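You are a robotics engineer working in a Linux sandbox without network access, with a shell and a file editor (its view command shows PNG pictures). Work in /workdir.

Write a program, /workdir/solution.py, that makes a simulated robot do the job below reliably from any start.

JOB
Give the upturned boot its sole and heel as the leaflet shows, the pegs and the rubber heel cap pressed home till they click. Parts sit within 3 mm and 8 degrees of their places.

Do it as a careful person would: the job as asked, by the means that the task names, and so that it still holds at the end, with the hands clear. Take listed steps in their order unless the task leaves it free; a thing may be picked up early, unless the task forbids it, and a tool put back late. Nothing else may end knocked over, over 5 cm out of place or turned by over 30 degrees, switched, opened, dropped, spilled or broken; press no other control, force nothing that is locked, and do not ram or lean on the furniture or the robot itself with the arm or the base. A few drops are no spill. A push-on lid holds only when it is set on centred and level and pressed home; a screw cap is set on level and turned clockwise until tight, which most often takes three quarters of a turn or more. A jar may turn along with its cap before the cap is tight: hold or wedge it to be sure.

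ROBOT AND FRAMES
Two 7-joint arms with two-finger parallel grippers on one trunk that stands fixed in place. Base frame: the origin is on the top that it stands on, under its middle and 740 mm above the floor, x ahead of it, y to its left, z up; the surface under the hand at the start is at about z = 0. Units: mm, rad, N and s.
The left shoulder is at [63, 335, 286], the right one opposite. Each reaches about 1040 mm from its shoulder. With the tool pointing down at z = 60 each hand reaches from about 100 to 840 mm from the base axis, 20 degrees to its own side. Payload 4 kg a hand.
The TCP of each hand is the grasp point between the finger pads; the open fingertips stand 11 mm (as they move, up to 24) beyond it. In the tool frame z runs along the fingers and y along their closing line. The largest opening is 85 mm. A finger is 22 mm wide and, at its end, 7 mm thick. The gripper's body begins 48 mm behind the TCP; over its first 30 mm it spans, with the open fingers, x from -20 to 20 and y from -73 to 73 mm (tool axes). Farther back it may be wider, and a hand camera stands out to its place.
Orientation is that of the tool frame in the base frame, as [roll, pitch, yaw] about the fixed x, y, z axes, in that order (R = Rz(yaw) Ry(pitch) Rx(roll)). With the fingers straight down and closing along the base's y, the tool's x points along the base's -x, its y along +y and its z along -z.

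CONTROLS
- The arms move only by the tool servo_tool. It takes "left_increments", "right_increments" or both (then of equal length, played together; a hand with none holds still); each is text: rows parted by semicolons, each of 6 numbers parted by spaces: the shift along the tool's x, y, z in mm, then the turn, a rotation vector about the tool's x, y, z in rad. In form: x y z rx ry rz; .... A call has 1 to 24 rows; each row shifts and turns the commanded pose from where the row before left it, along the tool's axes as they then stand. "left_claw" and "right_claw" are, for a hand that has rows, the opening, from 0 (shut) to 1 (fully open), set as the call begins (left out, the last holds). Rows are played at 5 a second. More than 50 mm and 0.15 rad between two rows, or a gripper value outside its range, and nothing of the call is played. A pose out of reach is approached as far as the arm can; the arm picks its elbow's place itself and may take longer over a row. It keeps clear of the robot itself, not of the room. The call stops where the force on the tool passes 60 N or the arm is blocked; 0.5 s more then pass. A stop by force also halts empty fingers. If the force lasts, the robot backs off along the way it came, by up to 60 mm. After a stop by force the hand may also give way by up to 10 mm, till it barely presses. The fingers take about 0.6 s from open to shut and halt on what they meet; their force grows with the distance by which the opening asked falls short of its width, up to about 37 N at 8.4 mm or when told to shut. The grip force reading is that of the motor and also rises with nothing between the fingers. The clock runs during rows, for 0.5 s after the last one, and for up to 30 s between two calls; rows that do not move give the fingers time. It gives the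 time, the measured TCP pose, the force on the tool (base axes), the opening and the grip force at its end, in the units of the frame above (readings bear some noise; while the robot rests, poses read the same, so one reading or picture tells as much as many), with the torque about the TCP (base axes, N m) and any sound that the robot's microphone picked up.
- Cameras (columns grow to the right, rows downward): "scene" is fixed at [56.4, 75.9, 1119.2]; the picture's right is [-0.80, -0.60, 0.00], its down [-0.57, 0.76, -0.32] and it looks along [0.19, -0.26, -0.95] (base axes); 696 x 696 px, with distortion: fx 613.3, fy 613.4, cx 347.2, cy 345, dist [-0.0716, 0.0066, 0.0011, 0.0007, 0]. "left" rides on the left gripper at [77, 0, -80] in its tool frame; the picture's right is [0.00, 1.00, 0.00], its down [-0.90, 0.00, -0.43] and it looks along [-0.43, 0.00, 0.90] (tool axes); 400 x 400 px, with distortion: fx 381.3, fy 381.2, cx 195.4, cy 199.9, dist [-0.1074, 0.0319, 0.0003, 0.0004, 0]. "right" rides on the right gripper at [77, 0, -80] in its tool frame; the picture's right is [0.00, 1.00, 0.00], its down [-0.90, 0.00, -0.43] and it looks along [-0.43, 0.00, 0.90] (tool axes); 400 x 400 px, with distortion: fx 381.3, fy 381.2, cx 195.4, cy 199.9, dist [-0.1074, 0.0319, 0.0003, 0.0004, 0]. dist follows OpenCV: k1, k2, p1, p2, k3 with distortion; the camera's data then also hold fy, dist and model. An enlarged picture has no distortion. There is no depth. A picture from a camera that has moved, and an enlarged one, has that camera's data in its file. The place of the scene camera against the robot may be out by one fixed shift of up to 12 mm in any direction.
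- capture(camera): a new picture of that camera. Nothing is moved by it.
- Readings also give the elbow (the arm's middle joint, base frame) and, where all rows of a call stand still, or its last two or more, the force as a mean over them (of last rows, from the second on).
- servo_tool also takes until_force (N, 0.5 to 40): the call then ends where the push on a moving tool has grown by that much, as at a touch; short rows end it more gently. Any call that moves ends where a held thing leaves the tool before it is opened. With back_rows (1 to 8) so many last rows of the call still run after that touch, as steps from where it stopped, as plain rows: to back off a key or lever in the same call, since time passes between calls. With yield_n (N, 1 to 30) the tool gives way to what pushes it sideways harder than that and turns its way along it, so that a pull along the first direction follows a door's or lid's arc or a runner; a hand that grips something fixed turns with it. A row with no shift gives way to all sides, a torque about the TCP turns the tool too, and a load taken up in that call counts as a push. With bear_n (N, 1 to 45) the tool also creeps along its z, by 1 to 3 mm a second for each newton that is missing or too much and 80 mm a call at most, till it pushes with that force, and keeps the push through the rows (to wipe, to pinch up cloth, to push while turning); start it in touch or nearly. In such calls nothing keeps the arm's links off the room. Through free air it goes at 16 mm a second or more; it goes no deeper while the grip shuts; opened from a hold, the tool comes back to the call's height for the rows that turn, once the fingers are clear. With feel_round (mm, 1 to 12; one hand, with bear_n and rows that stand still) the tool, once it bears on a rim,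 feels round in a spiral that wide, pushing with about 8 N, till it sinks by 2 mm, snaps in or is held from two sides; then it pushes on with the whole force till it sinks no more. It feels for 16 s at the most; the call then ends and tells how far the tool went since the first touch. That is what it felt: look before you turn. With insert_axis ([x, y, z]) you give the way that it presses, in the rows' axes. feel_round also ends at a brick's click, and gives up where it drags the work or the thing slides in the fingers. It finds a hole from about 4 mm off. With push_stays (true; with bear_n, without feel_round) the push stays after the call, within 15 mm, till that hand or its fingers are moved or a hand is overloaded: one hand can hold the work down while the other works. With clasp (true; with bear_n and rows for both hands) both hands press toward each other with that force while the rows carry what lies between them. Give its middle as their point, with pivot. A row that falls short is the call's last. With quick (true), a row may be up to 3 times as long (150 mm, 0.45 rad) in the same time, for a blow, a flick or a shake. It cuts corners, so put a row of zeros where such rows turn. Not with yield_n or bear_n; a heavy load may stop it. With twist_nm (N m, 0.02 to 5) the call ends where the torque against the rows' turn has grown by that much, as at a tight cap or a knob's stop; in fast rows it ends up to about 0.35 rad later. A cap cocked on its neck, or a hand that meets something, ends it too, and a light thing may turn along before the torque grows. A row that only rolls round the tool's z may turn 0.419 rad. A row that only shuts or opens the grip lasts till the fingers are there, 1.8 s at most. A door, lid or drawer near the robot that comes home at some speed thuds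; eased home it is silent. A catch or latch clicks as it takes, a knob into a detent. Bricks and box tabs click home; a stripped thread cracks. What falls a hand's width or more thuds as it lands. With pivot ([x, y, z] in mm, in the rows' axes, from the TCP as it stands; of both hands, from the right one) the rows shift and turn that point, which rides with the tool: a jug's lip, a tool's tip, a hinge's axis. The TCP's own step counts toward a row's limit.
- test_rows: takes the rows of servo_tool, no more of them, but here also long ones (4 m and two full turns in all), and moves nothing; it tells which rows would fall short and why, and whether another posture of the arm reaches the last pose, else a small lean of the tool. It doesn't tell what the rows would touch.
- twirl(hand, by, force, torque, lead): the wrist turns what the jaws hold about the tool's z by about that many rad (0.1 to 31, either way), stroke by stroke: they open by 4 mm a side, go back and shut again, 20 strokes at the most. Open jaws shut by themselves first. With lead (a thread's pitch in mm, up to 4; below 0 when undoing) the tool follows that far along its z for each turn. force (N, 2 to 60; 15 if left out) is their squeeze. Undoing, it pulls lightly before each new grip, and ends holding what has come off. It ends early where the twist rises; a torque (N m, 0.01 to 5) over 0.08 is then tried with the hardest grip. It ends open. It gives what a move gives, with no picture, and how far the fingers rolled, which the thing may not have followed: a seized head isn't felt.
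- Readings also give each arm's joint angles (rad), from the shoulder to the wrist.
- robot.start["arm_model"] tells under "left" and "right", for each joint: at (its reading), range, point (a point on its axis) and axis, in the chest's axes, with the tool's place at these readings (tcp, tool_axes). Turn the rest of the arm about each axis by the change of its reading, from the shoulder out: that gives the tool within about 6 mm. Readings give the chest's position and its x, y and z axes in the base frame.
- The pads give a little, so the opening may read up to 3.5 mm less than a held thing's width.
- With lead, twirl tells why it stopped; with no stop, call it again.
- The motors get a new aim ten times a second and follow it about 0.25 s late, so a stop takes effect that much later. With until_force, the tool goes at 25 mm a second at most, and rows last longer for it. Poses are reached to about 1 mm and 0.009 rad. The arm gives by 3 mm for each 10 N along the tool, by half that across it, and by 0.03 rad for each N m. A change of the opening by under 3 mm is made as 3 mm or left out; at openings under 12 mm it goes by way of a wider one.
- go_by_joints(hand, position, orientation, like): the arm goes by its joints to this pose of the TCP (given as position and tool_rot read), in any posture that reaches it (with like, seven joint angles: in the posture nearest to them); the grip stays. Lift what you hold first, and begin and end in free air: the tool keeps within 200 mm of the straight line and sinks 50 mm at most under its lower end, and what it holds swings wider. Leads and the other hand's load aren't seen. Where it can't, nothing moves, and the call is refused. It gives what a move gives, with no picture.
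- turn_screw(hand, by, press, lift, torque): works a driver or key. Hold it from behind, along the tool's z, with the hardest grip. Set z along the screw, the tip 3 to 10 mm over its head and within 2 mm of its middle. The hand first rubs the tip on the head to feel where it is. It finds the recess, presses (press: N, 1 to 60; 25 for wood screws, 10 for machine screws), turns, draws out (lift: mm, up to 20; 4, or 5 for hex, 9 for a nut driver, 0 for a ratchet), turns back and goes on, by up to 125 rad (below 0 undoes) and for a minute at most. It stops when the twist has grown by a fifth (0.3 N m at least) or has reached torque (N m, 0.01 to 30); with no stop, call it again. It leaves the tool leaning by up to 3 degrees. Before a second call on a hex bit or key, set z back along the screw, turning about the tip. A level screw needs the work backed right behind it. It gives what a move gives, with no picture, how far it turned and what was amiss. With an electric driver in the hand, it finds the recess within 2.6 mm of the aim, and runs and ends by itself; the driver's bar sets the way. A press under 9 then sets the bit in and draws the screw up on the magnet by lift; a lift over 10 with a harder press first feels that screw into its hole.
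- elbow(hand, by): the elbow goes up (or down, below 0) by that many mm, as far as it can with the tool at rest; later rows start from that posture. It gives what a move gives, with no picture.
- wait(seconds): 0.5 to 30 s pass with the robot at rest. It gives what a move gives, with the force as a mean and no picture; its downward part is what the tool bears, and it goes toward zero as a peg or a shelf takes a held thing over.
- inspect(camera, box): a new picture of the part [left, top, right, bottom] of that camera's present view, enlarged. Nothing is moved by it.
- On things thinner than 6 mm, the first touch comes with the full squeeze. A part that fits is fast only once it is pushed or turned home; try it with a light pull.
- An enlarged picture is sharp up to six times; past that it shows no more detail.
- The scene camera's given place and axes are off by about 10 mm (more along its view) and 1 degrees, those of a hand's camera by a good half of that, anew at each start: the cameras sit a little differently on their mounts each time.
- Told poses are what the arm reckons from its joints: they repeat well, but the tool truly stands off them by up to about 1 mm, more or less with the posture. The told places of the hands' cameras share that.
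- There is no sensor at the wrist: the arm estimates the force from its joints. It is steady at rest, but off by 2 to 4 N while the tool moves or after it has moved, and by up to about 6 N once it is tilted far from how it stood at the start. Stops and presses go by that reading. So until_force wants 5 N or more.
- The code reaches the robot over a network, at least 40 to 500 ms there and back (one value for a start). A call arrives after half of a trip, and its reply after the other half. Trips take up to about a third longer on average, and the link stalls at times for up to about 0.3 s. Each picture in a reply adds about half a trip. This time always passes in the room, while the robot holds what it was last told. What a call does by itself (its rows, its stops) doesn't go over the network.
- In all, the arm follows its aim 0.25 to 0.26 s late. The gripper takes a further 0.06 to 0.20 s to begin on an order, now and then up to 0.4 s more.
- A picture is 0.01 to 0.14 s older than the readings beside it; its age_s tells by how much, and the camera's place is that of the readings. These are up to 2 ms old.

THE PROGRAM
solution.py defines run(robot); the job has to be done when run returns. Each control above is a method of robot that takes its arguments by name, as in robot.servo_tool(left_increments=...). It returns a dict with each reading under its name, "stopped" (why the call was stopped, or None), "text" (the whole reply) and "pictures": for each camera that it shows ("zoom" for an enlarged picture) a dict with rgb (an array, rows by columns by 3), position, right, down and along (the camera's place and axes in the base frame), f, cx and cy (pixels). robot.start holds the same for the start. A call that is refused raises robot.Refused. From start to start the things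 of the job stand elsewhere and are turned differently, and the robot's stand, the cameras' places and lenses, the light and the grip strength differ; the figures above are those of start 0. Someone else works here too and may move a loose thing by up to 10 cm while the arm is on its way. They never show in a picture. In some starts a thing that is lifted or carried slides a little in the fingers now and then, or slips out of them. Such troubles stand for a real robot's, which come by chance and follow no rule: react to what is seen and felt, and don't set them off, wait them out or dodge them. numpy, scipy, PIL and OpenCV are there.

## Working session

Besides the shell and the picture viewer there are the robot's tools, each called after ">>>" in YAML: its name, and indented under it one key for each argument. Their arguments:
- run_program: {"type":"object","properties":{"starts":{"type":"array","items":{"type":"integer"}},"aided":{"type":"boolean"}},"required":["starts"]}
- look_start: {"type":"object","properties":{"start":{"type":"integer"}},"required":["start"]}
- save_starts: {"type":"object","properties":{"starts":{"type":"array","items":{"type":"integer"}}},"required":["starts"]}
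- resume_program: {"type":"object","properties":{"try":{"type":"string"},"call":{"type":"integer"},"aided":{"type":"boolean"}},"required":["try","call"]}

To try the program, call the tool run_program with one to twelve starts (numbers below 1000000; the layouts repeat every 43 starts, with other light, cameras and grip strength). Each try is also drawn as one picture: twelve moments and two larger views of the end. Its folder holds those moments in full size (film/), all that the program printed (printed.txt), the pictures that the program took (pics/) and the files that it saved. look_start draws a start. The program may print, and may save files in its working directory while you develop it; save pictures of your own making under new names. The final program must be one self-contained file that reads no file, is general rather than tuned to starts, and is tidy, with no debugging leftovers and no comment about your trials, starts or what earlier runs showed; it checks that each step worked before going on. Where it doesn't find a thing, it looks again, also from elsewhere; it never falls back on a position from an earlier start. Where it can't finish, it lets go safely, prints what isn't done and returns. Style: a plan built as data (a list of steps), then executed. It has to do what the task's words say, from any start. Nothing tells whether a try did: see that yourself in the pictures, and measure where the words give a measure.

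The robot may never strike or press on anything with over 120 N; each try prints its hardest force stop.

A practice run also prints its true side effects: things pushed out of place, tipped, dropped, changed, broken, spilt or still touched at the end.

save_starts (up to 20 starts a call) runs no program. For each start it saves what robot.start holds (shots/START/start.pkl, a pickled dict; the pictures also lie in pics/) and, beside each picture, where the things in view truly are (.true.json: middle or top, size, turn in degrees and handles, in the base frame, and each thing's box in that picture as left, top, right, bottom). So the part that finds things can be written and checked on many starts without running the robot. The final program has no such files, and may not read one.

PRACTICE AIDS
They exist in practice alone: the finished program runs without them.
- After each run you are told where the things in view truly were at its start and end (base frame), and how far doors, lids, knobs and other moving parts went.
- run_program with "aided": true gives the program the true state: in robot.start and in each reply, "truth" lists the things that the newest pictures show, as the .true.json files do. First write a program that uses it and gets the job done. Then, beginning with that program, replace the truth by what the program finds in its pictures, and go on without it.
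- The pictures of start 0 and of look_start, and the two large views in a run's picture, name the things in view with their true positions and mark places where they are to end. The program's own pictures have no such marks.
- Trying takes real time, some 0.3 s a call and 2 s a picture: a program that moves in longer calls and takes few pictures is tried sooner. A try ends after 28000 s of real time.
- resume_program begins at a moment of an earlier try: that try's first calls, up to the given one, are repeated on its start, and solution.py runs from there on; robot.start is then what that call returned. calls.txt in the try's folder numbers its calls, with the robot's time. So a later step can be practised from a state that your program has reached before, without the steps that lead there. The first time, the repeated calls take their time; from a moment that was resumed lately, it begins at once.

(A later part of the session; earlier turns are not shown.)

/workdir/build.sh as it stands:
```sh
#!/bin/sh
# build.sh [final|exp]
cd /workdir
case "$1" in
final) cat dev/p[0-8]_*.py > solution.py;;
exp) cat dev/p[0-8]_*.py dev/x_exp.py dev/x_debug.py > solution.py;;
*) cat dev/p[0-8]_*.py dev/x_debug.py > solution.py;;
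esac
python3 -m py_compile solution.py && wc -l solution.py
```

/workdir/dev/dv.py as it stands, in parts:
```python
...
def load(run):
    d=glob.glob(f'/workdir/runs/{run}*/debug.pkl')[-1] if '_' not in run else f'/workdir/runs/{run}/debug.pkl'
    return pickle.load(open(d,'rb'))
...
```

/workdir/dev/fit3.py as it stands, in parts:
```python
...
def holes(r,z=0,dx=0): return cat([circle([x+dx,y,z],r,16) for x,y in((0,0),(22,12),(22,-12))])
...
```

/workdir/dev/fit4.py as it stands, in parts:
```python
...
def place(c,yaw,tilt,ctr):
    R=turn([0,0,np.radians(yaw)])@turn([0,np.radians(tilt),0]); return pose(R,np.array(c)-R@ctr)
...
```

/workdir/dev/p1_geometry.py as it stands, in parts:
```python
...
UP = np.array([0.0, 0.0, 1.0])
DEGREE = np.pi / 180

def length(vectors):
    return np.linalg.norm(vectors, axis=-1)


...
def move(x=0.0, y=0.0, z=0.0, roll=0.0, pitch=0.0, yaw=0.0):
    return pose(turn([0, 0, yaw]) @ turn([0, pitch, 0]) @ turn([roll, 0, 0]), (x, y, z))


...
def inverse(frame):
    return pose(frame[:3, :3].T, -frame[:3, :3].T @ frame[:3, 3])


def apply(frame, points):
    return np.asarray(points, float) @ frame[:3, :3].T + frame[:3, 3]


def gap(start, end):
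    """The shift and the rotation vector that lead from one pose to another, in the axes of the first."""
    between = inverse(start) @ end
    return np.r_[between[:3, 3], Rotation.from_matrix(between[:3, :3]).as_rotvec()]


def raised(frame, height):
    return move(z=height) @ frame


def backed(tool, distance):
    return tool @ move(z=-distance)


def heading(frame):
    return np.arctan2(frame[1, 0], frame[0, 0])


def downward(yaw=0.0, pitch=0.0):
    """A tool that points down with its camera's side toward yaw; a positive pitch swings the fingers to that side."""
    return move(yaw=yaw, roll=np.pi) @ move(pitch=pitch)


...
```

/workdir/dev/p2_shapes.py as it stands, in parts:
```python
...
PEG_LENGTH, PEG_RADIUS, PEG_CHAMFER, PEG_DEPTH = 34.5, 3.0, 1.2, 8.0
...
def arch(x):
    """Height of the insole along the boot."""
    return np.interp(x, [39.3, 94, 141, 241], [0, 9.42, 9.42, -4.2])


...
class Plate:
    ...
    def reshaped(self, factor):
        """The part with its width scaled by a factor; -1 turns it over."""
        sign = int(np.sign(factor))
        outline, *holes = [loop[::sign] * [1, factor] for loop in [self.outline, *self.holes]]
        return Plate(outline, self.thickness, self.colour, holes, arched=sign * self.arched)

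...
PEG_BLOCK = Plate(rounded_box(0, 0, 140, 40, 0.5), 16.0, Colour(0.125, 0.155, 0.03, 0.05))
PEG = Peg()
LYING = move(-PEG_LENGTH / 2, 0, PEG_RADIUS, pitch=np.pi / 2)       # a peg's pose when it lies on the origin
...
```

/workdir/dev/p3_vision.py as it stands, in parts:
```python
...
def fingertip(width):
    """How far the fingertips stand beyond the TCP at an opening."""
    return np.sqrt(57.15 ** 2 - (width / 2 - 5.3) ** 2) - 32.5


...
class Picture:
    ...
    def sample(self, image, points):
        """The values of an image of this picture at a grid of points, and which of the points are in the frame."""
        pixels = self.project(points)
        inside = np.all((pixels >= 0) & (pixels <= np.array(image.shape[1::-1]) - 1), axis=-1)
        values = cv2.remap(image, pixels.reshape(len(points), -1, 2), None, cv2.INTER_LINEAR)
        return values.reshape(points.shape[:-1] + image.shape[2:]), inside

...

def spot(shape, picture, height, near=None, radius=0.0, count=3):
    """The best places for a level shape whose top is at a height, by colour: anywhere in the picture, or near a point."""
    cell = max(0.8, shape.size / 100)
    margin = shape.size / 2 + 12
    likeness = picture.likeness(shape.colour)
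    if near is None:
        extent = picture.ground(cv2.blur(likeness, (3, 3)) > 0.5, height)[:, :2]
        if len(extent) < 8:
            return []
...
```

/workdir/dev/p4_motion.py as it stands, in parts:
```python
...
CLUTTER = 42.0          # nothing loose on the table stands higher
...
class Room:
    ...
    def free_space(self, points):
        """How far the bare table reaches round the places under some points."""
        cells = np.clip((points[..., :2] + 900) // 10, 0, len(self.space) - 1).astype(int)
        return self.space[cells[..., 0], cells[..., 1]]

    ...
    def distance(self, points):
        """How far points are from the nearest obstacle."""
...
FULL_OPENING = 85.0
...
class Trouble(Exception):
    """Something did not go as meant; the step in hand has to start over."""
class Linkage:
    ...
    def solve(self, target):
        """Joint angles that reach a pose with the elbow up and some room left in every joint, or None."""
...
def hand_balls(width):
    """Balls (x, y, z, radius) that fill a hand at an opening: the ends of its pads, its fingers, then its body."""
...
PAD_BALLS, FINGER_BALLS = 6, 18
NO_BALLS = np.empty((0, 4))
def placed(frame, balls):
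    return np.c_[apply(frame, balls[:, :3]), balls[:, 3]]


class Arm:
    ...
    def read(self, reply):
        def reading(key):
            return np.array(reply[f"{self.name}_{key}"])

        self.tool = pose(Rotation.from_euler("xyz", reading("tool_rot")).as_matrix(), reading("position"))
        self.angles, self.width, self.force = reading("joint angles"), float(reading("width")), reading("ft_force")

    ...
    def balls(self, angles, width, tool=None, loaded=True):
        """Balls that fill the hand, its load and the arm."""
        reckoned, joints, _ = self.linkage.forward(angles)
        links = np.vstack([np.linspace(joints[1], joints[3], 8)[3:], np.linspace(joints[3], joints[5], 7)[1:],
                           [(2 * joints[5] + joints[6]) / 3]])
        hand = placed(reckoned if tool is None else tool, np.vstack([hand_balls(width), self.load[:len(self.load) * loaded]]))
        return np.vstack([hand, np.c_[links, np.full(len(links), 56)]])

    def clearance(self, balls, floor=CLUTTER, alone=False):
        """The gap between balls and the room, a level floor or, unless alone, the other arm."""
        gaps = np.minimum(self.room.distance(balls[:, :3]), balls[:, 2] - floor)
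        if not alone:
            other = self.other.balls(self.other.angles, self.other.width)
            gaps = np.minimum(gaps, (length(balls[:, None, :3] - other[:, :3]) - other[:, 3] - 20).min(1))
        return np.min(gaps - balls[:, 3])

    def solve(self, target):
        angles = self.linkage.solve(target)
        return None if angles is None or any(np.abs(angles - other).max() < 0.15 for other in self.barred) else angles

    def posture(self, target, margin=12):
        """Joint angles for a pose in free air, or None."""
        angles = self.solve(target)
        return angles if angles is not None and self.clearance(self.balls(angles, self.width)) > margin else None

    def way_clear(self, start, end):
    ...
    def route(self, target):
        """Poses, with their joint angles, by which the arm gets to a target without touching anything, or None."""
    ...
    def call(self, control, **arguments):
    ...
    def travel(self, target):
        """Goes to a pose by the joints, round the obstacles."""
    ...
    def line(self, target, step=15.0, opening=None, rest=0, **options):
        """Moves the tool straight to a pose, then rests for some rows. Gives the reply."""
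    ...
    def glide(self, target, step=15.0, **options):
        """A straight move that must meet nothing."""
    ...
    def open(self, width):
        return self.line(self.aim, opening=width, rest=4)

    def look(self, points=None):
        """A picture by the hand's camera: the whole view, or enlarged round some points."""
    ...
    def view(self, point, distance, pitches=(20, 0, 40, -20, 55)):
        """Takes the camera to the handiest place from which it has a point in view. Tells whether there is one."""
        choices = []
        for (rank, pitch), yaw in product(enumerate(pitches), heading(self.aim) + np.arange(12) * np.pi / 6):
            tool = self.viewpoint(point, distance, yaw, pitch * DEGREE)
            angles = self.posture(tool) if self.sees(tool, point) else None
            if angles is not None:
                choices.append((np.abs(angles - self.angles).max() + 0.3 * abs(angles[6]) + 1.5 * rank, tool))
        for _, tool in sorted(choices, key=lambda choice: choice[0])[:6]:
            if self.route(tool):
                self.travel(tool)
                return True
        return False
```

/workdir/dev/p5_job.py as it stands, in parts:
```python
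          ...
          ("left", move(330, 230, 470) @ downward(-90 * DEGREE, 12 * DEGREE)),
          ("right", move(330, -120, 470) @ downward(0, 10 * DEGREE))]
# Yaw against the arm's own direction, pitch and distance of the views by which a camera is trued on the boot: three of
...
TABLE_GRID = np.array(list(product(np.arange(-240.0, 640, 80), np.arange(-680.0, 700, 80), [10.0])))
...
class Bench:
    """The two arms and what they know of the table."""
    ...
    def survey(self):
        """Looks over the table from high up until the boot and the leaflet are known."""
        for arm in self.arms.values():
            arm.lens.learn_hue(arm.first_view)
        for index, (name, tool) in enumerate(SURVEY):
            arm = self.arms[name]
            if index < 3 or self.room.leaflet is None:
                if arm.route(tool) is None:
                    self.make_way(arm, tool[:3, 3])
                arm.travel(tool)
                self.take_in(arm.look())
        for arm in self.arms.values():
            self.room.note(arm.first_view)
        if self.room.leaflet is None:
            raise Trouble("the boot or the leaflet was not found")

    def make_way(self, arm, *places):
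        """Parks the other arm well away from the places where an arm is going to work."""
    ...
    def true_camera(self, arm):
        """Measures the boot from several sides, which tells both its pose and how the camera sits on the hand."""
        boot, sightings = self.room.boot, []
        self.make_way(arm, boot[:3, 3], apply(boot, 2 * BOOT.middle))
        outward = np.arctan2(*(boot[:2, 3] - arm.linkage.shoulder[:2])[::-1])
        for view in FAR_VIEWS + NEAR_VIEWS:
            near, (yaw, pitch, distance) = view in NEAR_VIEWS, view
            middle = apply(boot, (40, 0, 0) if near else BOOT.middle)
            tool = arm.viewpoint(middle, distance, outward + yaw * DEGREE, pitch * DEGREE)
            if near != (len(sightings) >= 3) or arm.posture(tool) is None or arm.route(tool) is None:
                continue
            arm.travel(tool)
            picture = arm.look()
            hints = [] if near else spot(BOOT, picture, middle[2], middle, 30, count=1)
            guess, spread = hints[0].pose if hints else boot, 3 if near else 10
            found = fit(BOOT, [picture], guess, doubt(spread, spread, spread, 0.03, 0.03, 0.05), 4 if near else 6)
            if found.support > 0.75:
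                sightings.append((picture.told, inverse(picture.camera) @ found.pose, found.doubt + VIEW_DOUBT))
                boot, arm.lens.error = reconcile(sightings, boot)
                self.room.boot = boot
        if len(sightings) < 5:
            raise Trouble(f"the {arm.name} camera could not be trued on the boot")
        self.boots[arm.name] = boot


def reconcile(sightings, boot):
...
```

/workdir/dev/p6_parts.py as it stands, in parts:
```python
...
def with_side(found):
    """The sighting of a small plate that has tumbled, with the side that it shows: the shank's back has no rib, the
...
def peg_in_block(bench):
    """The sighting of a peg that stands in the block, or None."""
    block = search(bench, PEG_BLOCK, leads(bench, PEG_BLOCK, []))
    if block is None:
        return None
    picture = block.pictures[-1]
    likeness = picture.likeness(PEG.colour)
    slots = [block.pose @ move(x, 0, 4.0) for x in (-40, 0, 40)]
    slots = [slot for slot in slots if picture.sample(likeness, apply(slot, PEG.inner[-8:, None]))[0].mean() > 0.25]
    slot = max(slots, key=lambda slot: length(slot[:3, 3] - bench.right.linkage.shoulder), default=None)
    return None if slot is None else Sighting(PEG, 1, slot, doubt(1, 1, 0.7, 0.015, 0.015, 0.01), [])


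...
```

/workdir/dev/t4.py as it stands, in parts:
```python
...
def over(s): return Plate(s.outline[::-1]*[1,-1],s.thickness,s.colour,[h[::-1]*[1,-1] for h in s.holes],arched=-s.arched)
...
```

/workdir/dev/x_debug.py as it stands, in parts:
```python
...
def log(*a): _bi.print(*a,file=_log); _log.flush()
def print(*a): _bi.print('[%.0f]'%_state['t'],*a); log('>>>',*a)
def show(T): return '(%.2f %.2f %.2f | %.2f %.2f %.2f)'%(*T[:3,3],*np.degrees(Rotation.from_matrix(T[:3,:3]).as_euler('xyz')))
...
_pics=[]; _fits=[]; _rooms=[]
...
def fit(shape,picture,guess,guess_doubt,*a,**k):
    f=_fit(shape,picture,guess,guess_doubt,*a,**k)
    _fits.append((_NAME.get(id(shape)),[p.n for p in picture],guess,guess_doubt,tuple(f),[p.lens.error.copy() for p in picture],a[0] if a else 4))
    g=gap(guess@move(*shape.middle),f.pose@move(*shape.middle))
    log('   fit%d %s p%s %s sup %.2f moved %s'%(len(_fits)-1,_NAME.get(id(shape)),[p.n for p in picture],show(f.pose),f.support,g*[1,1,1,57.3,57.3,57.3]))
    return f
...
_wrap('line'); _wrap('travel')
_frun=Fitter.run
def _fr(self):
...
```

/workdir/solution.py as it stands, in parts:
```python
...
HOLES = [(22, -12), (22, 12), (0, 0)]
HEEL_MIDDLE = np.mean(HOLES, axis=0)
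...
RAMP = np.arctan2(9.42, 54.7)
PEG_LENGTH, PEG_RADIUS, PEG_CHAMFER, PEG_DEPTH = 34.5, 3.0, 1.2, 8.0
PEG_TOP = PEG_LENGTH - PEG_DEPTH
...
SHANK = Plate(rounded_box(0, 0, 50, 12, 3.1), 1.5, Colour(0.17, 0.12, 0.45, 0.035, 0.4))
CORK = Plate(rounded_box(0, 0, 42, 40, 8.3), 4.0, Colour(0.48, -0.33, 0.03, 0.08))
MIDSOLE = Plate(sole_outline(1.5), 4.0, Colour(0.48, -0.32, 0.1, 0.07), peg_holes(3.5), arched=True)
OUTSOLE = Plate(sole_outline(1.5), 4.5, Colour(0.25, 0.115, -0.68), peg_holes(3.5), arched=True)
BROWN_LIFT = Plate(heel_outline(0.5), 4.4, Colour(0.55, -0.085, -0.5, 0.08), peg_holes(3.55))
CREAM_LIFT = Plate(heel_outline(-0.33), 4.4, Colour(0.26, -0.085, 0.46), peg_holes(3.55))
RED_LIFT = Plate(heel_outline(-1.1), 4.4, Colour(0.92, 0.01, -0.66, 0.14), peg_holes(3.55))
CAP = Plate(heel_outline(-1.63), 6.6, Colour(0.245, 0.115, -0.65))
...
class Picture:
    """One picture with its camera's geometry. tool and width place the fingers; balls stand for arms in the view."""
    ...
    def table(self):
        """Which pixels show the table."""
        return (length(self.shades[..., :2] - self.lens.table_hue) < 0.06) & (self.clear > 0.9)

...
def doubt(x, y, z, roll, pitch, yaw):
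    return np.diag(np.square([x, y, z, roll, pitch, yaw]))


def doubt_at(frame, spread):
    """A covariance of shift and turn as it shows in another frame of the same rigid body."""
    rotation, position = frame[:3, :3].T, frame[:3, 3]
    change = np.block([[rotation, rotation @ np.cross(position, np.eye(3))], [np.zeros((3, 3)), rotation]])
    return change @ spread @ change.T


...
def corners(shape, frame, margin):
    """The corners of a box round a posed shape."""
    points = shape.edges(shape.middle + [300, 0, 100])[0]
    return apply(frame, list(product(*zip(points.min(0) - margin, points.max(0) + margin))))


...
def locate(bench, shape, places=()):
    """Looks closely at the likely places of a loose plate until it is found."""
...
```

View /workdir/pics/a.png

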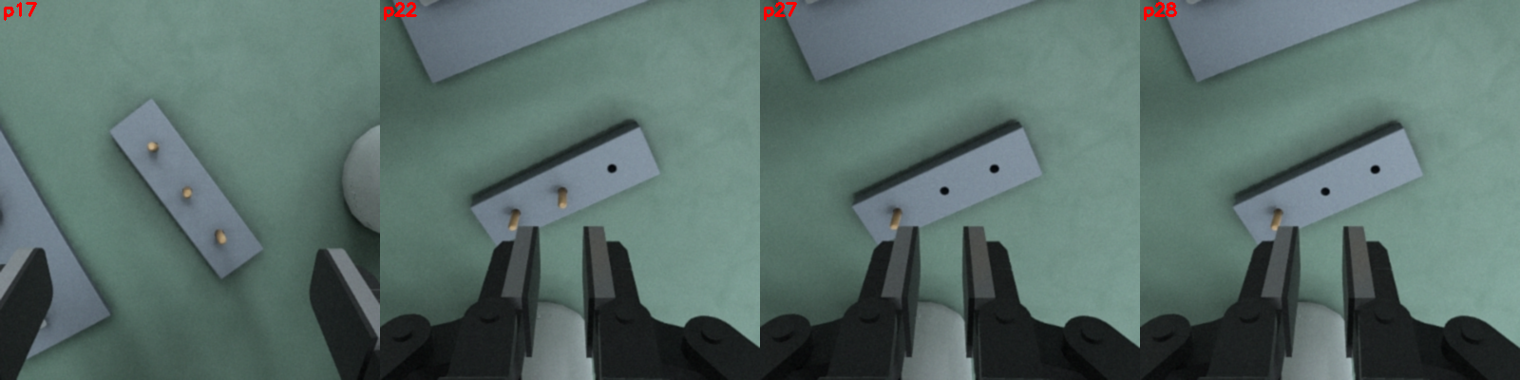

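```bash
cd /workdir && python3 - <<'EOF'
def sub(f,a,b,n=1):
    s=open(f).read(); assert s.count(a)>=1,(f,a); open(f,'w').write(s.replace(a,b,n))
sub('dev/p3_vision.py','''def spot(shape''','''def open_hole(picture, frame):
    """Whether a picture shows an empty peg hole at the origin of a frame."""
    circle = np.array([(np.cos(angle), np.sin(angle), 0) for angle in np.arange(12) * np.pi / 6])
    inside, around = np.median(picture.sample(picture.shades, apply(frame, [1.2 * circle, 7 * circle]))[0][..., 2], axis=1)
    return inside < around - 0.8


def spot(shape''')
f='dev/p6_parts.py'
sub(f,'''    picture = block.pictures[-1]
    likeness = picture.likeness(PEG.colour)
    slots = [block.pose @ move(x, 0, 4.0) for x in (-40, 0, 40)]
    slots = [slot for slot in slots if picture.sample(likeness, apply(slot, PEG.inner[-8:, None]))[0].mean() > 0.25]
''','''    slots = [block.pose @ move(x, 0, 4.0) for x in (-40, 0, 40)
             if not open_hole(block.pictures[-1], block.pose @ move(x, 0, PEG_BLOCK.top))]
''')
f='dev/p4_motion.py'
sub(f,'''        return angles if angles is not None and self.clearance(self.balls(angles, self.width)) > margin else None
''','''        width = self.width if len(self.load) else FULL_OPENING
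        return angles if angles is not None and self.clearance(self.balls(angles, width)) > margin else None
''')
sub(f,'''                self.travel(tool)
                return True
''','''                self.travel(tool)
                if self.width < FULL_OPENING - 5:
                    self.open(FULL_OPENING)
                return True
''')
EOF
cat > dev/p7_steps.py <<'EOF'


# ------------------------------------------------------------------------------------------------------------- grips

Grip = namedtuple("Grip", "tool width pitch cost")      # tool: the tool's pose in the part's frame
PITCHES = (0, 10, -10, 20, -20, 32, -32, 45, 60)
HOVER = 45.0            # how far the hand stands back from a part while it measures it
PLAY = 9.0              # how much wider than a part the fingers open
PAD_HALF_WIDTH = 11.0
BOARD = 10.5            # height of the boards on the table


def grips_at(site, yaws, width, cost=0.0, pitches=PITCHES):
    """Grips whose fingertips reach down to a site of a part, and no further."""
    grips = []
    for yaw, pitch in product(yaws, pitches):
        shift = PAD_HALF_WIDTH * np.clip(pitch / 25, -1, 1)
        rise = (PAD_HALF_WIDTH - abs(shift)) * abs(np.sin(pitch * DEGREE))
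        tool = site @ move(z=rise) @ downward(yaw * DEGREE, pitch * DEGREE) @ move(shift, 0, -fingertip(width))
        grips.append(Grip(tool, width, pitch, cost))
    return grips


def grips_across(shape, x, height, cost=0.0, yaws=(0, 180)):
    """Grips from side to side of a plate, with the fingertips at a height over its underside."""
    rim = shape.points[shape.walls > 0]
    sides = rim[np.abs(rim[:, 0] - x) < 0.7 * PAD_HALF_WIDTH, 1]
    low, middle, high = shape.arched * arch(x + np.array([-1, 0, 1]) * PAD_HALF_WIDTH)
    site = move(x, (sides.max() + sides.min()) / 2, middle + height, pitch=np.arctan2(low - high, 2 * PAD_HALF_WIDTH))
    return grips_at(site, yaws, np.ptp(sides), cost)


def grips_along(shape, height, cost=0.0):
    """Grips from end to end of a plate."""
    return grips_at(move(shape.middle[0], 0, height), (90, -90), shape.size, cost)


def peg_grips(shape, frame):
    if frame[2, 2] > 0.7:
        return grips_at(move(z=PEG_LENGTH - 14), range(0, 360, 15), 2 * PEG_RADIUS, pitches=PITCHES[:7])
    ends = [inverse(LYING) @ move(x, 0, 0.2) for x in (-12, 12)]
    return [grip for end in ends for grip in grips_at(end, (0, 180), 2 * PEG_RADIUS)]


def shank_grips(shape, _):
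    return (grips_across(shape, 0, -1) + grips_along(shape, -1, 2.5)
            + grips_across(shape, -16, -1, 3) + grips_across(shape, 16, -1, 3))


def cork_grips(shape, _):
    return grips_across(shape, 0, 1.2) + grips_along(shape, 1.2)


def sole_grips(shape, _):
    """Best at the waist with the camera over the holes; the toe serves only to move the sole elsewhere."""
    sites = ((55, 0), (68, 0.3), (42, 0.6), (82, 1), (25, 1.5), (112, 3), (8, 3), (135, 6), (150, 7), (160, 8))
    return [grip for (x, cost), (yaw, extra) in product(sites, ((180, 0), (0, 1.2)))
            for grip in grips_across(shape, x, -1.5, cost + extra, (yaw,))]


def heel_grips(shape, _):
    return grips_along(shape, 0.8) + grips_across(shape, 22, 0.8, 4)


def pad_corners(tool, width):
    return apply(tool, list(product((-PAD_HALF_WIDTH, PAD_HALF_WIDTH), (-width / 2, width / 2), [fingertip(width)])))


def taking(frame, grip):
    """The tool's pose for a grip on a lying part, lifted where the fingertips would reach under the table top."""
    tool = frame @ grip.tool
    return raised(tool, max(-pad_corners(tool, grip.width)[:, 2].min(), 0))


def crowding(room, picture, bare, tool, width):
    """A cost for what of a hand would come down low over anything but bare table, which is given as an image."""
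    sides = np.outer((1, -1), width / 2 + np.array([0, 5, 10])).ravel()
    tips = apply(tool, list(product((-10, 0, 10), sides, [fingertip(width)])))
    blocked = (tips[:, 2] < BOARD) * (1 - picture.sample(bare, (tips * [1, 1, 0] + BOARD * UP)[:, None])[0][:, 0])
    body = placed(tool, hand_balls(width)[FINGER_BALLS:])
    low = body[body[:, 2] - body[:, 3] < 0.8 * CLUTTER]
    return 6 * (blocked.sum() > 0.9) + 12 * blocked.mean() + 8 * np.any(room.free_space(low) < 20)


def workable(arm, tool, width, lift):
    """Joint angles with which an arm works at a pose and at the lifted one that it comes from, or None."""
    angles = arm.solve(tool) if tool[2, 2] < 0.2 else None
    before = None if angles is None else arm.solve(lift)
    if before is None or np.abs(angles - before).max() > 0.6:
        return None
    for frame, joints in ((tool, angles), (lift, before)):
        if arm.clearance(arm.balls(joints, width, frame, loaded=False)[PAD_BALLS:], floor=0, alone=True) < 1.5:
            return None
    return angles


def strain(angles):
    return 0.25 * abs(angles[6]) + abs(angles[2]) + abs(angles[4])


def release_height(step, held, width):
    """How far over its seat a held part is let go, so that the fingertips stay clear of what is under them."""
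    tips = pad_corners(inverse(held), width)
    return max(step.rim + 0.6 - np.min(tips[:, 2] - step.shape.arched * arch(tips[:, 0])), 0.3)


def seating(bench, arm, step, held, width):
    """The pose on the boot, of all that look alike, in which an arm puts a held part most handily, or None."""
    choices = []
    for twin in step.twins if pad_corners(inverse(held), width)[:, 0].mean() < 126 else ():
        seat, height = bench.boots[arm.name] @ step.seat @ twin, release_height(step, twin @ held, width)
        tool = seat @ inverse(held)
        angles = workable(arm, raised(tool, height), width + PLAY, raised(tool, step.entry + 20))
        if angles is not None and height < step.entry + 2:
            choices.append((strain(angles) + 3 * tool[2, 2], seat))
    return min(choices, key=lambda choice: choice[0])[1] if choices else None
EOF
echo
```

```text
(no output)
```

```bash
cd /workdir && python3 - <<'EOF'
f='dev/p7_steps.py'
s=open(f).read()
s=s[:s.index('def release_height')]
s=s.replace('''def crowding(''','''def approach(tool, distance):
    """The pose from which the tool comes down to a low one."""
    return raised(backed(tool, distance), distance * max(0.9 + tool[2, 2], 0))


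def crowding(''')
s+='''def release_height(step, tool, width):
    """How far over its seat a part is let go so that the fingertips stay clear; tool is given in the seat's frame."""
    tips = pad_corners(tool, width)
    return max(step.rim + 0.6 - np.min(tips[:, 2] - step.shape.arched * arch(tips[:, 0])), 0.3)


def seating(bench, arm, step, held, width):
    """The pose on the boot, of all that look alike, in which an arm puts a held part most handily, or None."""
    choices = []
    for twin in step.twins:
        seat, grasp = bench.boots[arm.name] @ step.seat @ twin, twin @ inverse(held)
        height, tool = release_height(step, grasp, width), seat @ inverse(held)
        if height < step.entry + 2 and pad_corners(grasp, width)[:, 0].mean() < FARTHEST_HOLD:
            angles = workable(arm, raised(tool, height), width + PLAY, raised(tool, step.entry + 20))
            choices += [] if angles is None else [(strain(angles), seat)]
    return min(choices, key=first)[1] if choices else None


def best_grip(bench, step, frame, choices, limit=np.inf):
    """Of some (cost, grip), the arm and the grip that suit best for taking a part that lies at a pose, or None.

    It costs more where the part would have to be set down again, to be taken another way.
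    """
    best = None
    choices = [(cost + 1.5 * (arm is not bench.active), arm, grip) for cost, grip in choices for arm in bench.arms.values()]
    for cost, arm, grip in sorted(choices, key=first):
        tool = taking(frame, grip)
        angles = workable(arm, tool, grip.width + PLAY, approach(tool, HOVER)) if cost < limit else None
        if angles is not None and cost + strain(angles) < limit:
            cost += strain(angles) + 6 * (seating(bench, arm, step, inverse(tool) @ frame, grip.width) is None)
            if cost < limit:
                best, limit = (arm, grip), cost
    return best


# ---------------------------------------------------------------------------------------------------------- handling

SPOTS = np.array(list(product(np.arange(-200.0, 640, 30), np.arange(-660.0, 680, 30), [0.0])))


class Fitter:
    """Carries out one step of the plan, and starts over from what it sees wherever something goes amiss."""

    def __init__(self, bench, step):
        self.bench, self.step = bench, step
        self.arm = self.grip = None
        self.found = None       # the part as it was last seen lying
        self.held = None        # its pose in the hand, while it is held
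        self.misses = 0         # how often it has been brought to the boot since it was taken
        self.places = []        # where to look for it first
        self.tumbled = False    # whether it has ever fallen, and may show either side
        self.tried = []         # where the fingertips have been sent to take it, and what it costs to try that again

    def attempt(self):
        """Takes the step as far as it goes in one handling of the part. Tells whether it is done."""
        step = self.step
        self.recover()
        if self.held is None:
            if step.shape is PEG and self.arm is not None and self.hole_is_filled() and self.press():
                return True
            found = locate(self.bench, step.shape, self.places)
            self.found = found = with_side(found) if self.tumbled else found
            self.places = [apply(found.pose, found.shape.middle)]
            if found.side > 0 and self.in_place(found.pose):
                return not step.push or self.press()
            self.pick()
        seat = self.bring()
        if seat is None:
            self.set_down()
            return False
        step.lower(self, seat)
        self.places = [apply(seat, step.shape.middle)]
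        self.let_go(raised(self.arm.aim, HOVER))
        return (self.arm.clicked or self.press()) if step.push else self.check(seat)

    def recover(self):
        """After a setback: finds out whether the part is still held, and takes the hand up into free air."""
        arm = self.arm
        if arm is None:
            return
        self.bench.unseen = TABLE_GRID
        if self.held is not None:
            arm.open(0)
            if arm.width < 2.5:
                self.held, arm.load, self.tumbled = None, NO_BALLS, True
                below = apply(arm.tool, fingertip(0) * UP) * [1, 1, 0] + 10 * UP
                boot = apply(self.bench.room.boot, (65, 0, 12))
                self.places = sorted([below, boot], key=lambda place: abs(place[2] - 150 * (length((below - boot)[:2]) < 70)))
        if arm.clearance(arm.balls(arm.angles, arm.width)) < 5:
            arm.line(raised(arm.aim, 35), 6, until_force=15)

    def in_place(self, frame):
        """Whether a part with this pose sits where it belongs."""
        about = move(*self.step.shape.middle)
        for twin in self.step.twins:
            miss = gap(self.bench.boots[self.bench.active.name] @ self.step.seat @ twin @ about, frame @ about)
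            if length(miss[:2]) < 2.2 and abs(miss[2]) < 2.4 and length(miss[3:]) < 4 * DEGREE:
                return True
        return False

    def hole_is_filled(self):
        hole = self.step.seat @ move(z=PEG_DEPTH)
        arm = self.bench.view((self.bench.room.boot @ hole)[:3, 3], 180)
        return arm is not None and not open_hole(arm.look(), self.bench.boots[arm.name] @ hole)

    def choose_grip(self):
        """The arm and the grip for the part as it lies. One that lies upside down is taken with a far tilted hand."""
        found, picture = self.found, self.bench.overviews[-1]
        bare, choices = np.float32(picture.table()), []
        for grip in self.step.grips(found.shape, found.pose):
            tool = taking(found.pose, grip)
            tips = apply(tool, fingertip(grip.width) * UP)
            again = sum(cost for place, axis, cost in self.tried if length(tips - place) < 12 and abs(axis @ tool[:3, 1]) > 0.9)
            crowd = crowding(self.bench.room, picture, bare, tool, grip.width + PLAY)
            choices.append((grip.cost + abs(grip.pitch - 60 * (found.side < 0)) / 8 + again + crowd, grip))
        step = self.step if found.side > 0 else self.step._replace(twins=[])
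        best = best_grip(self.bench, step, found.pose, choices)
        if best is None:
            raise Trouble("no hand can take it where it lies")
        return best

    def pick(self):
        """Measures the part from just above, takes it and lifts it."""
        shape, _, frame, spread, pictures = self.found
        self.arm, self.grip = arm, grip = self.choose_grip()
        self.bench.make_way(arm, frame[:3, 3], self.bench.room.boot[:3, 3])
        tool = taking(frame, grip)
        self.tried.append([apply(tool, fingertip(grip.width) * UP), tool[:3, 1], 1.5])
        arm.travel(approach(tool, HOVER))
        arm.open(grip.width + PLAY)
        pictures = pictures + [arm.look(corners(shape, frame, 8))]
        found = fit(shape, pictures, frame, spread, 4, above_block if shape is PEG and frame[2, 2] > 0.7 else everywhere)
        if found.support < 0.6:
            raise Trouble("it does not lie where it was seen")
        tool = taking(found.pose, grip)
        arm.glide(approach(tool, 24), until_force=15)
        arm.line(tool, 3, until_force=8)
        if arm.tool[2, 3] - tool[2, 3] > 3:
            self.tried[-1][2] = 8
            raise Trouble("the fingers met something on their way down")
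        arm.open(max(grip.width - self.step.squeeze, 0))
        if not max(grip.width - self.step.squeeze - 3, grip.width - 15, 2.5) < arm.width < grip.width + 4:
            arm.open(grip.width + PLAY)
            raise Trouble("the fingers did not close on it")
        self.held, self.misses = inverse(arm.tool) @ found.pose, 0
        arm.load = np.c_[apply(self.held, shape.inner[::4]), np.full(len(shape.inner[::4]), 4)]
        arm.glide(raised(arm.aim, 45), 8)

    def measure(self):
        """Measures how the part sits in the fingers, where it may have slid or yielded. Tells whether it was seen."""
        arm, shape = self.arm, self.found.shape
        if shape.arched and arm.width < self.grip.width - 2.5:
            shape = shape.reshaped(arm.width / self.grip.width)
        frame, tips = arm.tool @ self.held, move(z=-fingertip(arm.width)) @ self.held @ move(*shape.middle)
        picture = arm.look(corners(shape, frame, 12))
        best = None
        for give in (1, 5, 12):
            spread = doubt_at(tips, doubt(give, 0.5, 0.6 * give, 0.015, 0.03 * give, 0.009))
            found = fit(shape, [picture], frame, spread, 2 + give)
            best = found if best is None or found.support > max(best.support + 0.1, 0.5) else best
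            if best.support > 0.8:
                break
        if best.support > 0.45:
            self.held = inverse(arm.tool) @ best.pose
        return best.support > 0.45

    def bring(self):
        """Carries the part to just over its seat. Gives the seat, or None where the part has to be taken anew."""
        arm, step = self.arm, self.step
        if self.misses:
            arm.travel(approach(taking(self.found.pose, self.grip), 1.5 * HOVER))
        seen = self.measure()
        self.misses += 1
        seat = seen and self.found.side > 0 and self.misses <= 2 and seating(self.bench, arm, step, self.held, arm.width)
        if seat is None or seat is False:
            return None
        arm.travel(raised(seat @ inverse(self.held), step.entry + 20))
        if not self.measure() and step.shape is not PEG:
            raise Trouble("it was not seen in the hand")
        arm.glide(raised(seat @ inverse(self.held), step.entry + 4), 6, until_force=8)
        return seat

    def lay(self, seat, height=0.0):
        """Lets the part down as far as the fingers allow, or to a height over its seat."""
        arm, grasp = self.arm, inverse(self.held)
        arm.line(raised(seat @ grasp, max(release_height(self.step, grasp, arm.width), height)), 1.5, until_force=7)

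    def thread(self, seat):
        """Lets the part down over the pegs, once they are seen to have entered its holes."""
        self.lay(seat, self.step.entry - 7)
        if not self.measure():
            raise Trouble("it was not seen in the hand")
        if apply(inverse(seat) @ self.arm.tool @ self.held, (*HEEL_MIDDLE, 0))[2] > self.step.entry - 2.5:
            raise Trouble("its holes missed the pegs")
        self.lay(seat)

    def plug(self, _):
        """Feels the part into its hole and pushes it home."""
        arm = self.arm
        arm.clicked = False
        reply = arm.line(arm.aim, rest=2, bear_n=self.step.push, feel_round=4, insert_axis=(-arm.aim[2, :3]).tolist())
        if not arm.clicked and "sank" not in str(reply["stopped"]):
            raise Trouble("it did not find its way in")

    def push(self, seat):
        """Pushes the part straight down on the pegs."""
        self.arm.clicked = False
        self.arm.line(raised(seat @ inverse(self.held), -GIVE * self.step.push), 1.5, until_force=self.step.push)

    def press(self):
        """Pushes the part home with the shut fingertips. Tells whether it clicked or stands firm at its right height."""
        arm = self.arm = self.bench.active
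        crown = self.bench.boots[arm.name] @ self.step.seat @ self.step.crown
        tools = [move(*crown[:3, 3]) @ downward(heading(arm.aim) + yaw) @ move(0, 3.5, -fingertip(0))
                 for yaw in np.array([0, 45, -45, 90, -90, 135, -135, 180]) * DEGREE]
        tool = next((tool for tool in tools if workable(arm, tool, 0, raised(tool, HOVER)) is not None), tools[0])
        arm.travel(raised(tool, HOVER))
        arm.clicked = False
        arm.glide(raised(tool, 14), 8, opening=0, rest=3)
        for force in (25, 40):
            arm.line(raised(tool, -GIVE * force), 1.5, until_force=force)
            depth = tool[2, 3] - arm.tool[2, 3]
            if arm.clicked or depth > 4:
                break
        arm.line(raised(tool, HOVER), 8)
        return arm.clicked or abs(depth) < 1.3

    def check(self, seat):
        """Tells by a picture whether the part sits where it belongs."""
        shape = self.step.shape
        found = fit(shape, [self.arm.look(corners(shape, seat, 8))], seat, doubt(1, 1, 4, 0.03, 0.03, 0.04), 3)
        return found.support > 0.7 and self.in_place(found.pose)

    def let_go(self, retreat):
        arm = self.arm
        arm.open(max(arm.width, self.grip.width) + PLAY)
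        self.held, arm.load = None, NO_BALLS
        arm.glide(retreat)

    def resting_places(self):
        """The tool's poses for leaving the held part on bare table, the best first: as it was taken or, if it is upside
        down, on its edge and leaning so that it tips over."""
        arm, room, side = self.arm, self.bench.room, self.found.side
        spots = SPOTS[(room.free_space(SPOTS) > 20) & (room.distance(SPOTS + 30 * UP) > 40)]
        pitches = [(self.grip.pitch, 20 * (side < 0))]
        for pitch in range(-70, 81, 10) if side < 0 else ():
            lean = -(downward(0, pitch * DEGREE) @ self.held)[2, 2]
            pitches += [(pitch, 18 - 12 * lean)] * int(lean > 0.25)
        choices = []
        for (pitch, cost), yaw in product(pitches, np.arange(-6, 6) * np.pi / 6):
            tool = downward(heading(arm.aim) + yaw, pitch * DEGREE)
            balls = placed(tool, np.vstack([hand_balls(self.grip.width + PLAY)[PAD_BALLS:], arm.load]))
            bottoms, part = balls[:, 2] - balls[:, 3], slice(-len(arm.load), None)
            height = max(-bottoms[part].min() - 2, 2.5 - bottoms[:part.start].min(), -pad_corners(tool, arm.width)[:, 2].min())
            low, need = balls[bottoms + height < CLUTTER, :3], 30 + np.ptp(bottoms[part])
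            space = np.minimum(room.free_space(spots[:, None] + low).min(1), need) / need
            costs = (cost + max(bottoms[part].min() + height, 0) / 4 + 0.3 * abs(yaw) - 25 * space
                     + length(spots - arm.tool[:3, 3]) / 150)
            choices += [(cost, spot_ + height * UP, tool) for cost, spot_ in zip(costs[space > 0], spots[space > 0])]
        return (move(*place) @ tool for _, place, tool in sorted(choices, key=first))

    def set_down(self):
        """Leaves the part on bare table, where it can be taken well."""
        arm, bench, shape = self.arm, self.bench, self.found.shape
        for tool in self.resting_places():
            frame = tool @ self.held
            if workable(arm, tool, self.grip.width + PLAY, raised(tool, 60)) is None:
                continue
            grips = [(grip.cost + abs(grip.pitch) / 8, grip) for grip in self.step.grips(shape, frame)]
            if self.found.side > 0 and best_grip(bench, self.step, frame, grips, limit=5) is None:
                continue
            bench.make_way(arm, tool[:3, 3])
            if arm.route(raised(tool, 60)):
                arm.travel(raised(tool, 60))
                arm.line(tool, 4, until_force=7)
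                self.places, self.tried = [apply(frame, shape.middle) * [1, 1, 0] + 10 * UP], []
                return self.let_go(approach(arm.aim, 1.5 * HOVER))
        raise Trouble("there is no place to set it down")


# -------------------------------------------------------------------------------------------------------------- plan

# seat: the part's pose on the boot; twins: the turns that leave it looking the same; grips: gives the ways to take it;
# entry: how far over the seat it first meets the boot; rim: the height of what lies under the fingers; lower: how it is
# let down; push and crown: the force that makes it click and where that is put; squeeze: how far the fingers are sent
# under its width.
Step = namedtuple("Step", "name shape seat twins grips entry rim lower push crown squeeze", defaults=(0, None, 12))
HALF_TURNS = [move(), move(yaw=np.pi)]
PEG_TURNS = [move(yaw=yaw * np.pi / 12) @ end for yaw in range(24) for end in (move(), move(z=PEG_LENGTH, roll=np.pi))]


def peg_step(number):
    return Step(f"peg {number + 1}", PEG, move(*HOLES[number], -PEG_DEPTH), PEG_TURNS, peg_grips, PEG_DEPTH, PEG_DEPTH,
                Fitter.plug, 15, move(z=PEG_LENGTH))


def layer_step(name, shape, height):
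    grips = sole_grips if shape.arched else heel_grips
    return Step(name, shape, move(z=height), [move()], grips, PEG_TOP - height, 0, Fitter.thread)


PLAN = [
    peg_step(0),
    peg_step(1),
    peg_step(2),
    Step("steel shank", SHANK, move(66.5, 0, arch(66.5), pitch=-RAMP) @ move(z=-6), HALF_TURNS, shank_grips, 8, 6, Fitter.lay),
    Step("cork filler", CORK, move(118, 3.5, arch(118) - 4), HALF_TURNS, cork_grips, 4, 4, Fitter.lay),
    layer_step("leather midsole", MIDSOLE, 0),
    layer_step("rubber outsole", OUTSOLE, 4),
    layer_step("brown heel lift", BROWN_LIFT, 8.5),
    layer_step("cream heel lift", CREAM_LIFT, 12.9),
    layer_step("red heel lift", RED_LIFT, 17.3),
    layer_step("rubber heel cap", CAP, 21.7)._replace(lower=Fitter.push, push=22, crown=move(*HEEL_MIDDLE, CAP.top)),
]
'''
s=s.replace('''BOARD = 10.5            # height of the boards on the table
''','''BOARD = 10.5            # height of the boards on the table
FARTHEST_HOLD = 126.0   # from the rear hole, for putting a sole on the pegs
GIVE = 0.8              # how far the arm's aim has to go for each newton of push
''')
open(f,'w').write(s)
def sub(f,a,b,n=1):
    s=open(f).read(); assert s.count(a)>=1,(f,a); open(f,'w').write(s.replace(a,b,n))
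sub('dev/p1_geometry.py','''def length(''','''def first(choice):
    return choice[0]


def length(''')
for f in ('dev/p4_motion.py','dev/p5_job.py'):
    s=open(f).read().replace('key=lambda choice: choice[0]','key=first'); open(f,'w').write(s)
f='dev/p5_job.py'
sub(f,'''        if self.room.leaflet is None:
            raise Trouble("the boot or the leaflet was not found")
''','''        return self.room.leaflet is not None
''')
sub(f,'"""Looks over the table from high up until the boot and the leaflet are known."""','"""Looks over the table from high up. Tells whether the boot and the leaflet were found."""')
sub(f,'''        if len(sightings) < 5:
            raise Trouble(f"the {arm.name} camera could not be trued on the boot")
        self.boots[arm.name] = boot
''','''        self.boots[arm.name] = boot
        return len(sightings) >= 5
''')
sub(f,'''          ("right", move(330, -120, 470) @ downward(0, 10 * DEGREE))]''','''          ("right", move(330, -120, 470) @ downward(0, 10 * DEGREE)),
          ("left", move(250, 100, 470) @ downward(40 * DEGREE, 20 * DEGREE)),
          ("right", move(300, -60, 470) @ downward(60 * DEGREE, 25 * DEGREE))]''')
EOF
cat > dev/p8_run.py <<'EOF'
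ATTEMPTS = 12


def persist(name, attempt, *arguments):
    """Repeats an attempt until it tells of success."""
    for _ in range(ATTEMPTS):
        try:
            if attempt(*arguments):
                return
        except Trouble as trouble:
            print(f"{name}: {trouble}")
    raise Trouble(f"{name} did not succeed")


def prepare(bench):
    persist("the survey of the table", bench.survey)
    for arm in bench.arms.values():
        persist(f"truing the {arm.name} camera", bench.true_camera, arm)


def execute(bench, plan):
    """Carries out the steps in their order. Gives the fitter that was at work last, and the steps that are not done."""
    for number, step in enumerate(plan):
        fitter = Fitter(bench, step)
        try:
            persist(f"fitting the {step.name}", fitter.attempt)
        except Trouble:
            return fitter, plan[number:]
        if step.shape is PEG:
            bench.room.pegs.append(step.seat[:2, 3])
    return fitter, []


def run(robot):
    bench, undone = Bench(robot), PLAN
    try:
        prepare(bench)
        fitter, undone = execute(bench, PLAN)
        fitter.recover()
        if fitter.held is not None:
            fitter.set_down()
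        bench.active.line(raised(bench.active.aim, 60), until_force=10)
    except Trouble as trouble:
        print(f"Stopped: {trouble}.")
    print(f"Not done: {', '.join(step.name for step in undone)}." if undone else "The sole and the heel are fitted.")
EOF
python3 - <<'EOF'
f='/workdir/dev/x_debug.py'
s=open(f).read()
a=s.index('_frun=Fitter.run'); 
s=s[:a]+'''def _dumpstate(b,name):
    st=dict(call=_state['calls']+len(_pics)-2+_state.get('offset',0),room=dict(vars(b.room)),boots=b.boots,active=b.active.name,unseen=b.unseen,
        overviews=[(_pics[p.n]['data'],'left' if p.lens is b.left.lens else 'right',p.tool,p.width,p.clear.astype(np.float16)) for p in b.overviews],
        arms={n:dict(aim=a.aim,barred=a.barred,lens=dict(vars(a.lens))) for n,a in b.arms.items()})
    _states[name]=st; return st['call']
_states={}
_finit=Fitter.__init__
def _fi(self,bench,step):
    log('STEP',step.name,'call',_dumpstate(bench,step.name)); _finit(self,bench,step)
Fitter.__init__=_fi
_fatt=Fitter.attempt
def _fa(self):
    r=_fatt(self)
    if not r: print(self.step.name+': attempt returned False')
    return r
Fitter.attempt=_fa
_cg=Fitter.choose_grip
def _cgw(self):
    t=_time.time(); out=_cg(self); log('  grip',out[0].name,show(out[1].tool),'pitch',out[1].pitch,'cost %.1f'%out[1].cost,'side',self.found.side,'cpu %.1f'%(_time.time()-t)); return out
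Fitter.choose_grip=_cgw
for _n in ('set_down','press'):
    def _w(self,_f=getattr(Fitter,_n),_n=_n):
        print(self.step.name+': '+_n); return _f(self)
    setattr(Fitter,_n,_w)
class _Proxy:
    def __init__(s,robot,start): s._r=robot; s.start=start
    def __getattr__(s,k): return getattr(s._r,k)
def restore(robot,run,name):
    states,start=_pk.load(open(f'/workdir/runs/{run}/states.pkl','rb')); st=states[name]
    b=Bench(_Proxy(robot,start)); vars(b.room).update(st['room']); b.boots=st['boots']; b.active=b.arms[st['active']]; b.unseen=st['unseen']
    for n,a in b.arms.items():
        if n+'_position' in robot.start: a.read(robot.start)
        a.aim=st['arms'][n]['aim']; a.barred=st['arms'][n]['barred']; vars(a.lens).update(st['arms'][n]['lens'])
    for data,n,tool,width,clear in st['overviews']:
        p=Picture(data,b.arms[n].lens,tool,width); p.clear=np.float32(clear); b.overviews.append(p)
    for a in b.arms.values(): a.call('wait',seconds=0.5)
    _state['start']=start
    return b,PLAN[[s.name for s in PLAN].index(name):]
_run=globals().get('experiment',run)
def run(robot):
    t=_time.time()
    try: _run(robot)
    except Exception: print(_tb.format_exc()[-700:])
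    _pk.dump((_pics,_fits),open('debug.pkl','wb')); _pk.dump((_states,_state.get('start',dict(robot.start))),open('states.pkl','wb')); print('pictures',len(_pics),'real %.0f'%(_time.time()-t))
'''
open(f,'w').write(s)
EOF
./build.sh; python3 -m pyflakes solution.py 2>/dev/null | head; df -h /workdir | tail -1; du -sh runs
```

```text
1705 solution.py
/dev/vda        252G  2.4G   79G   3% /
803M	runs
```

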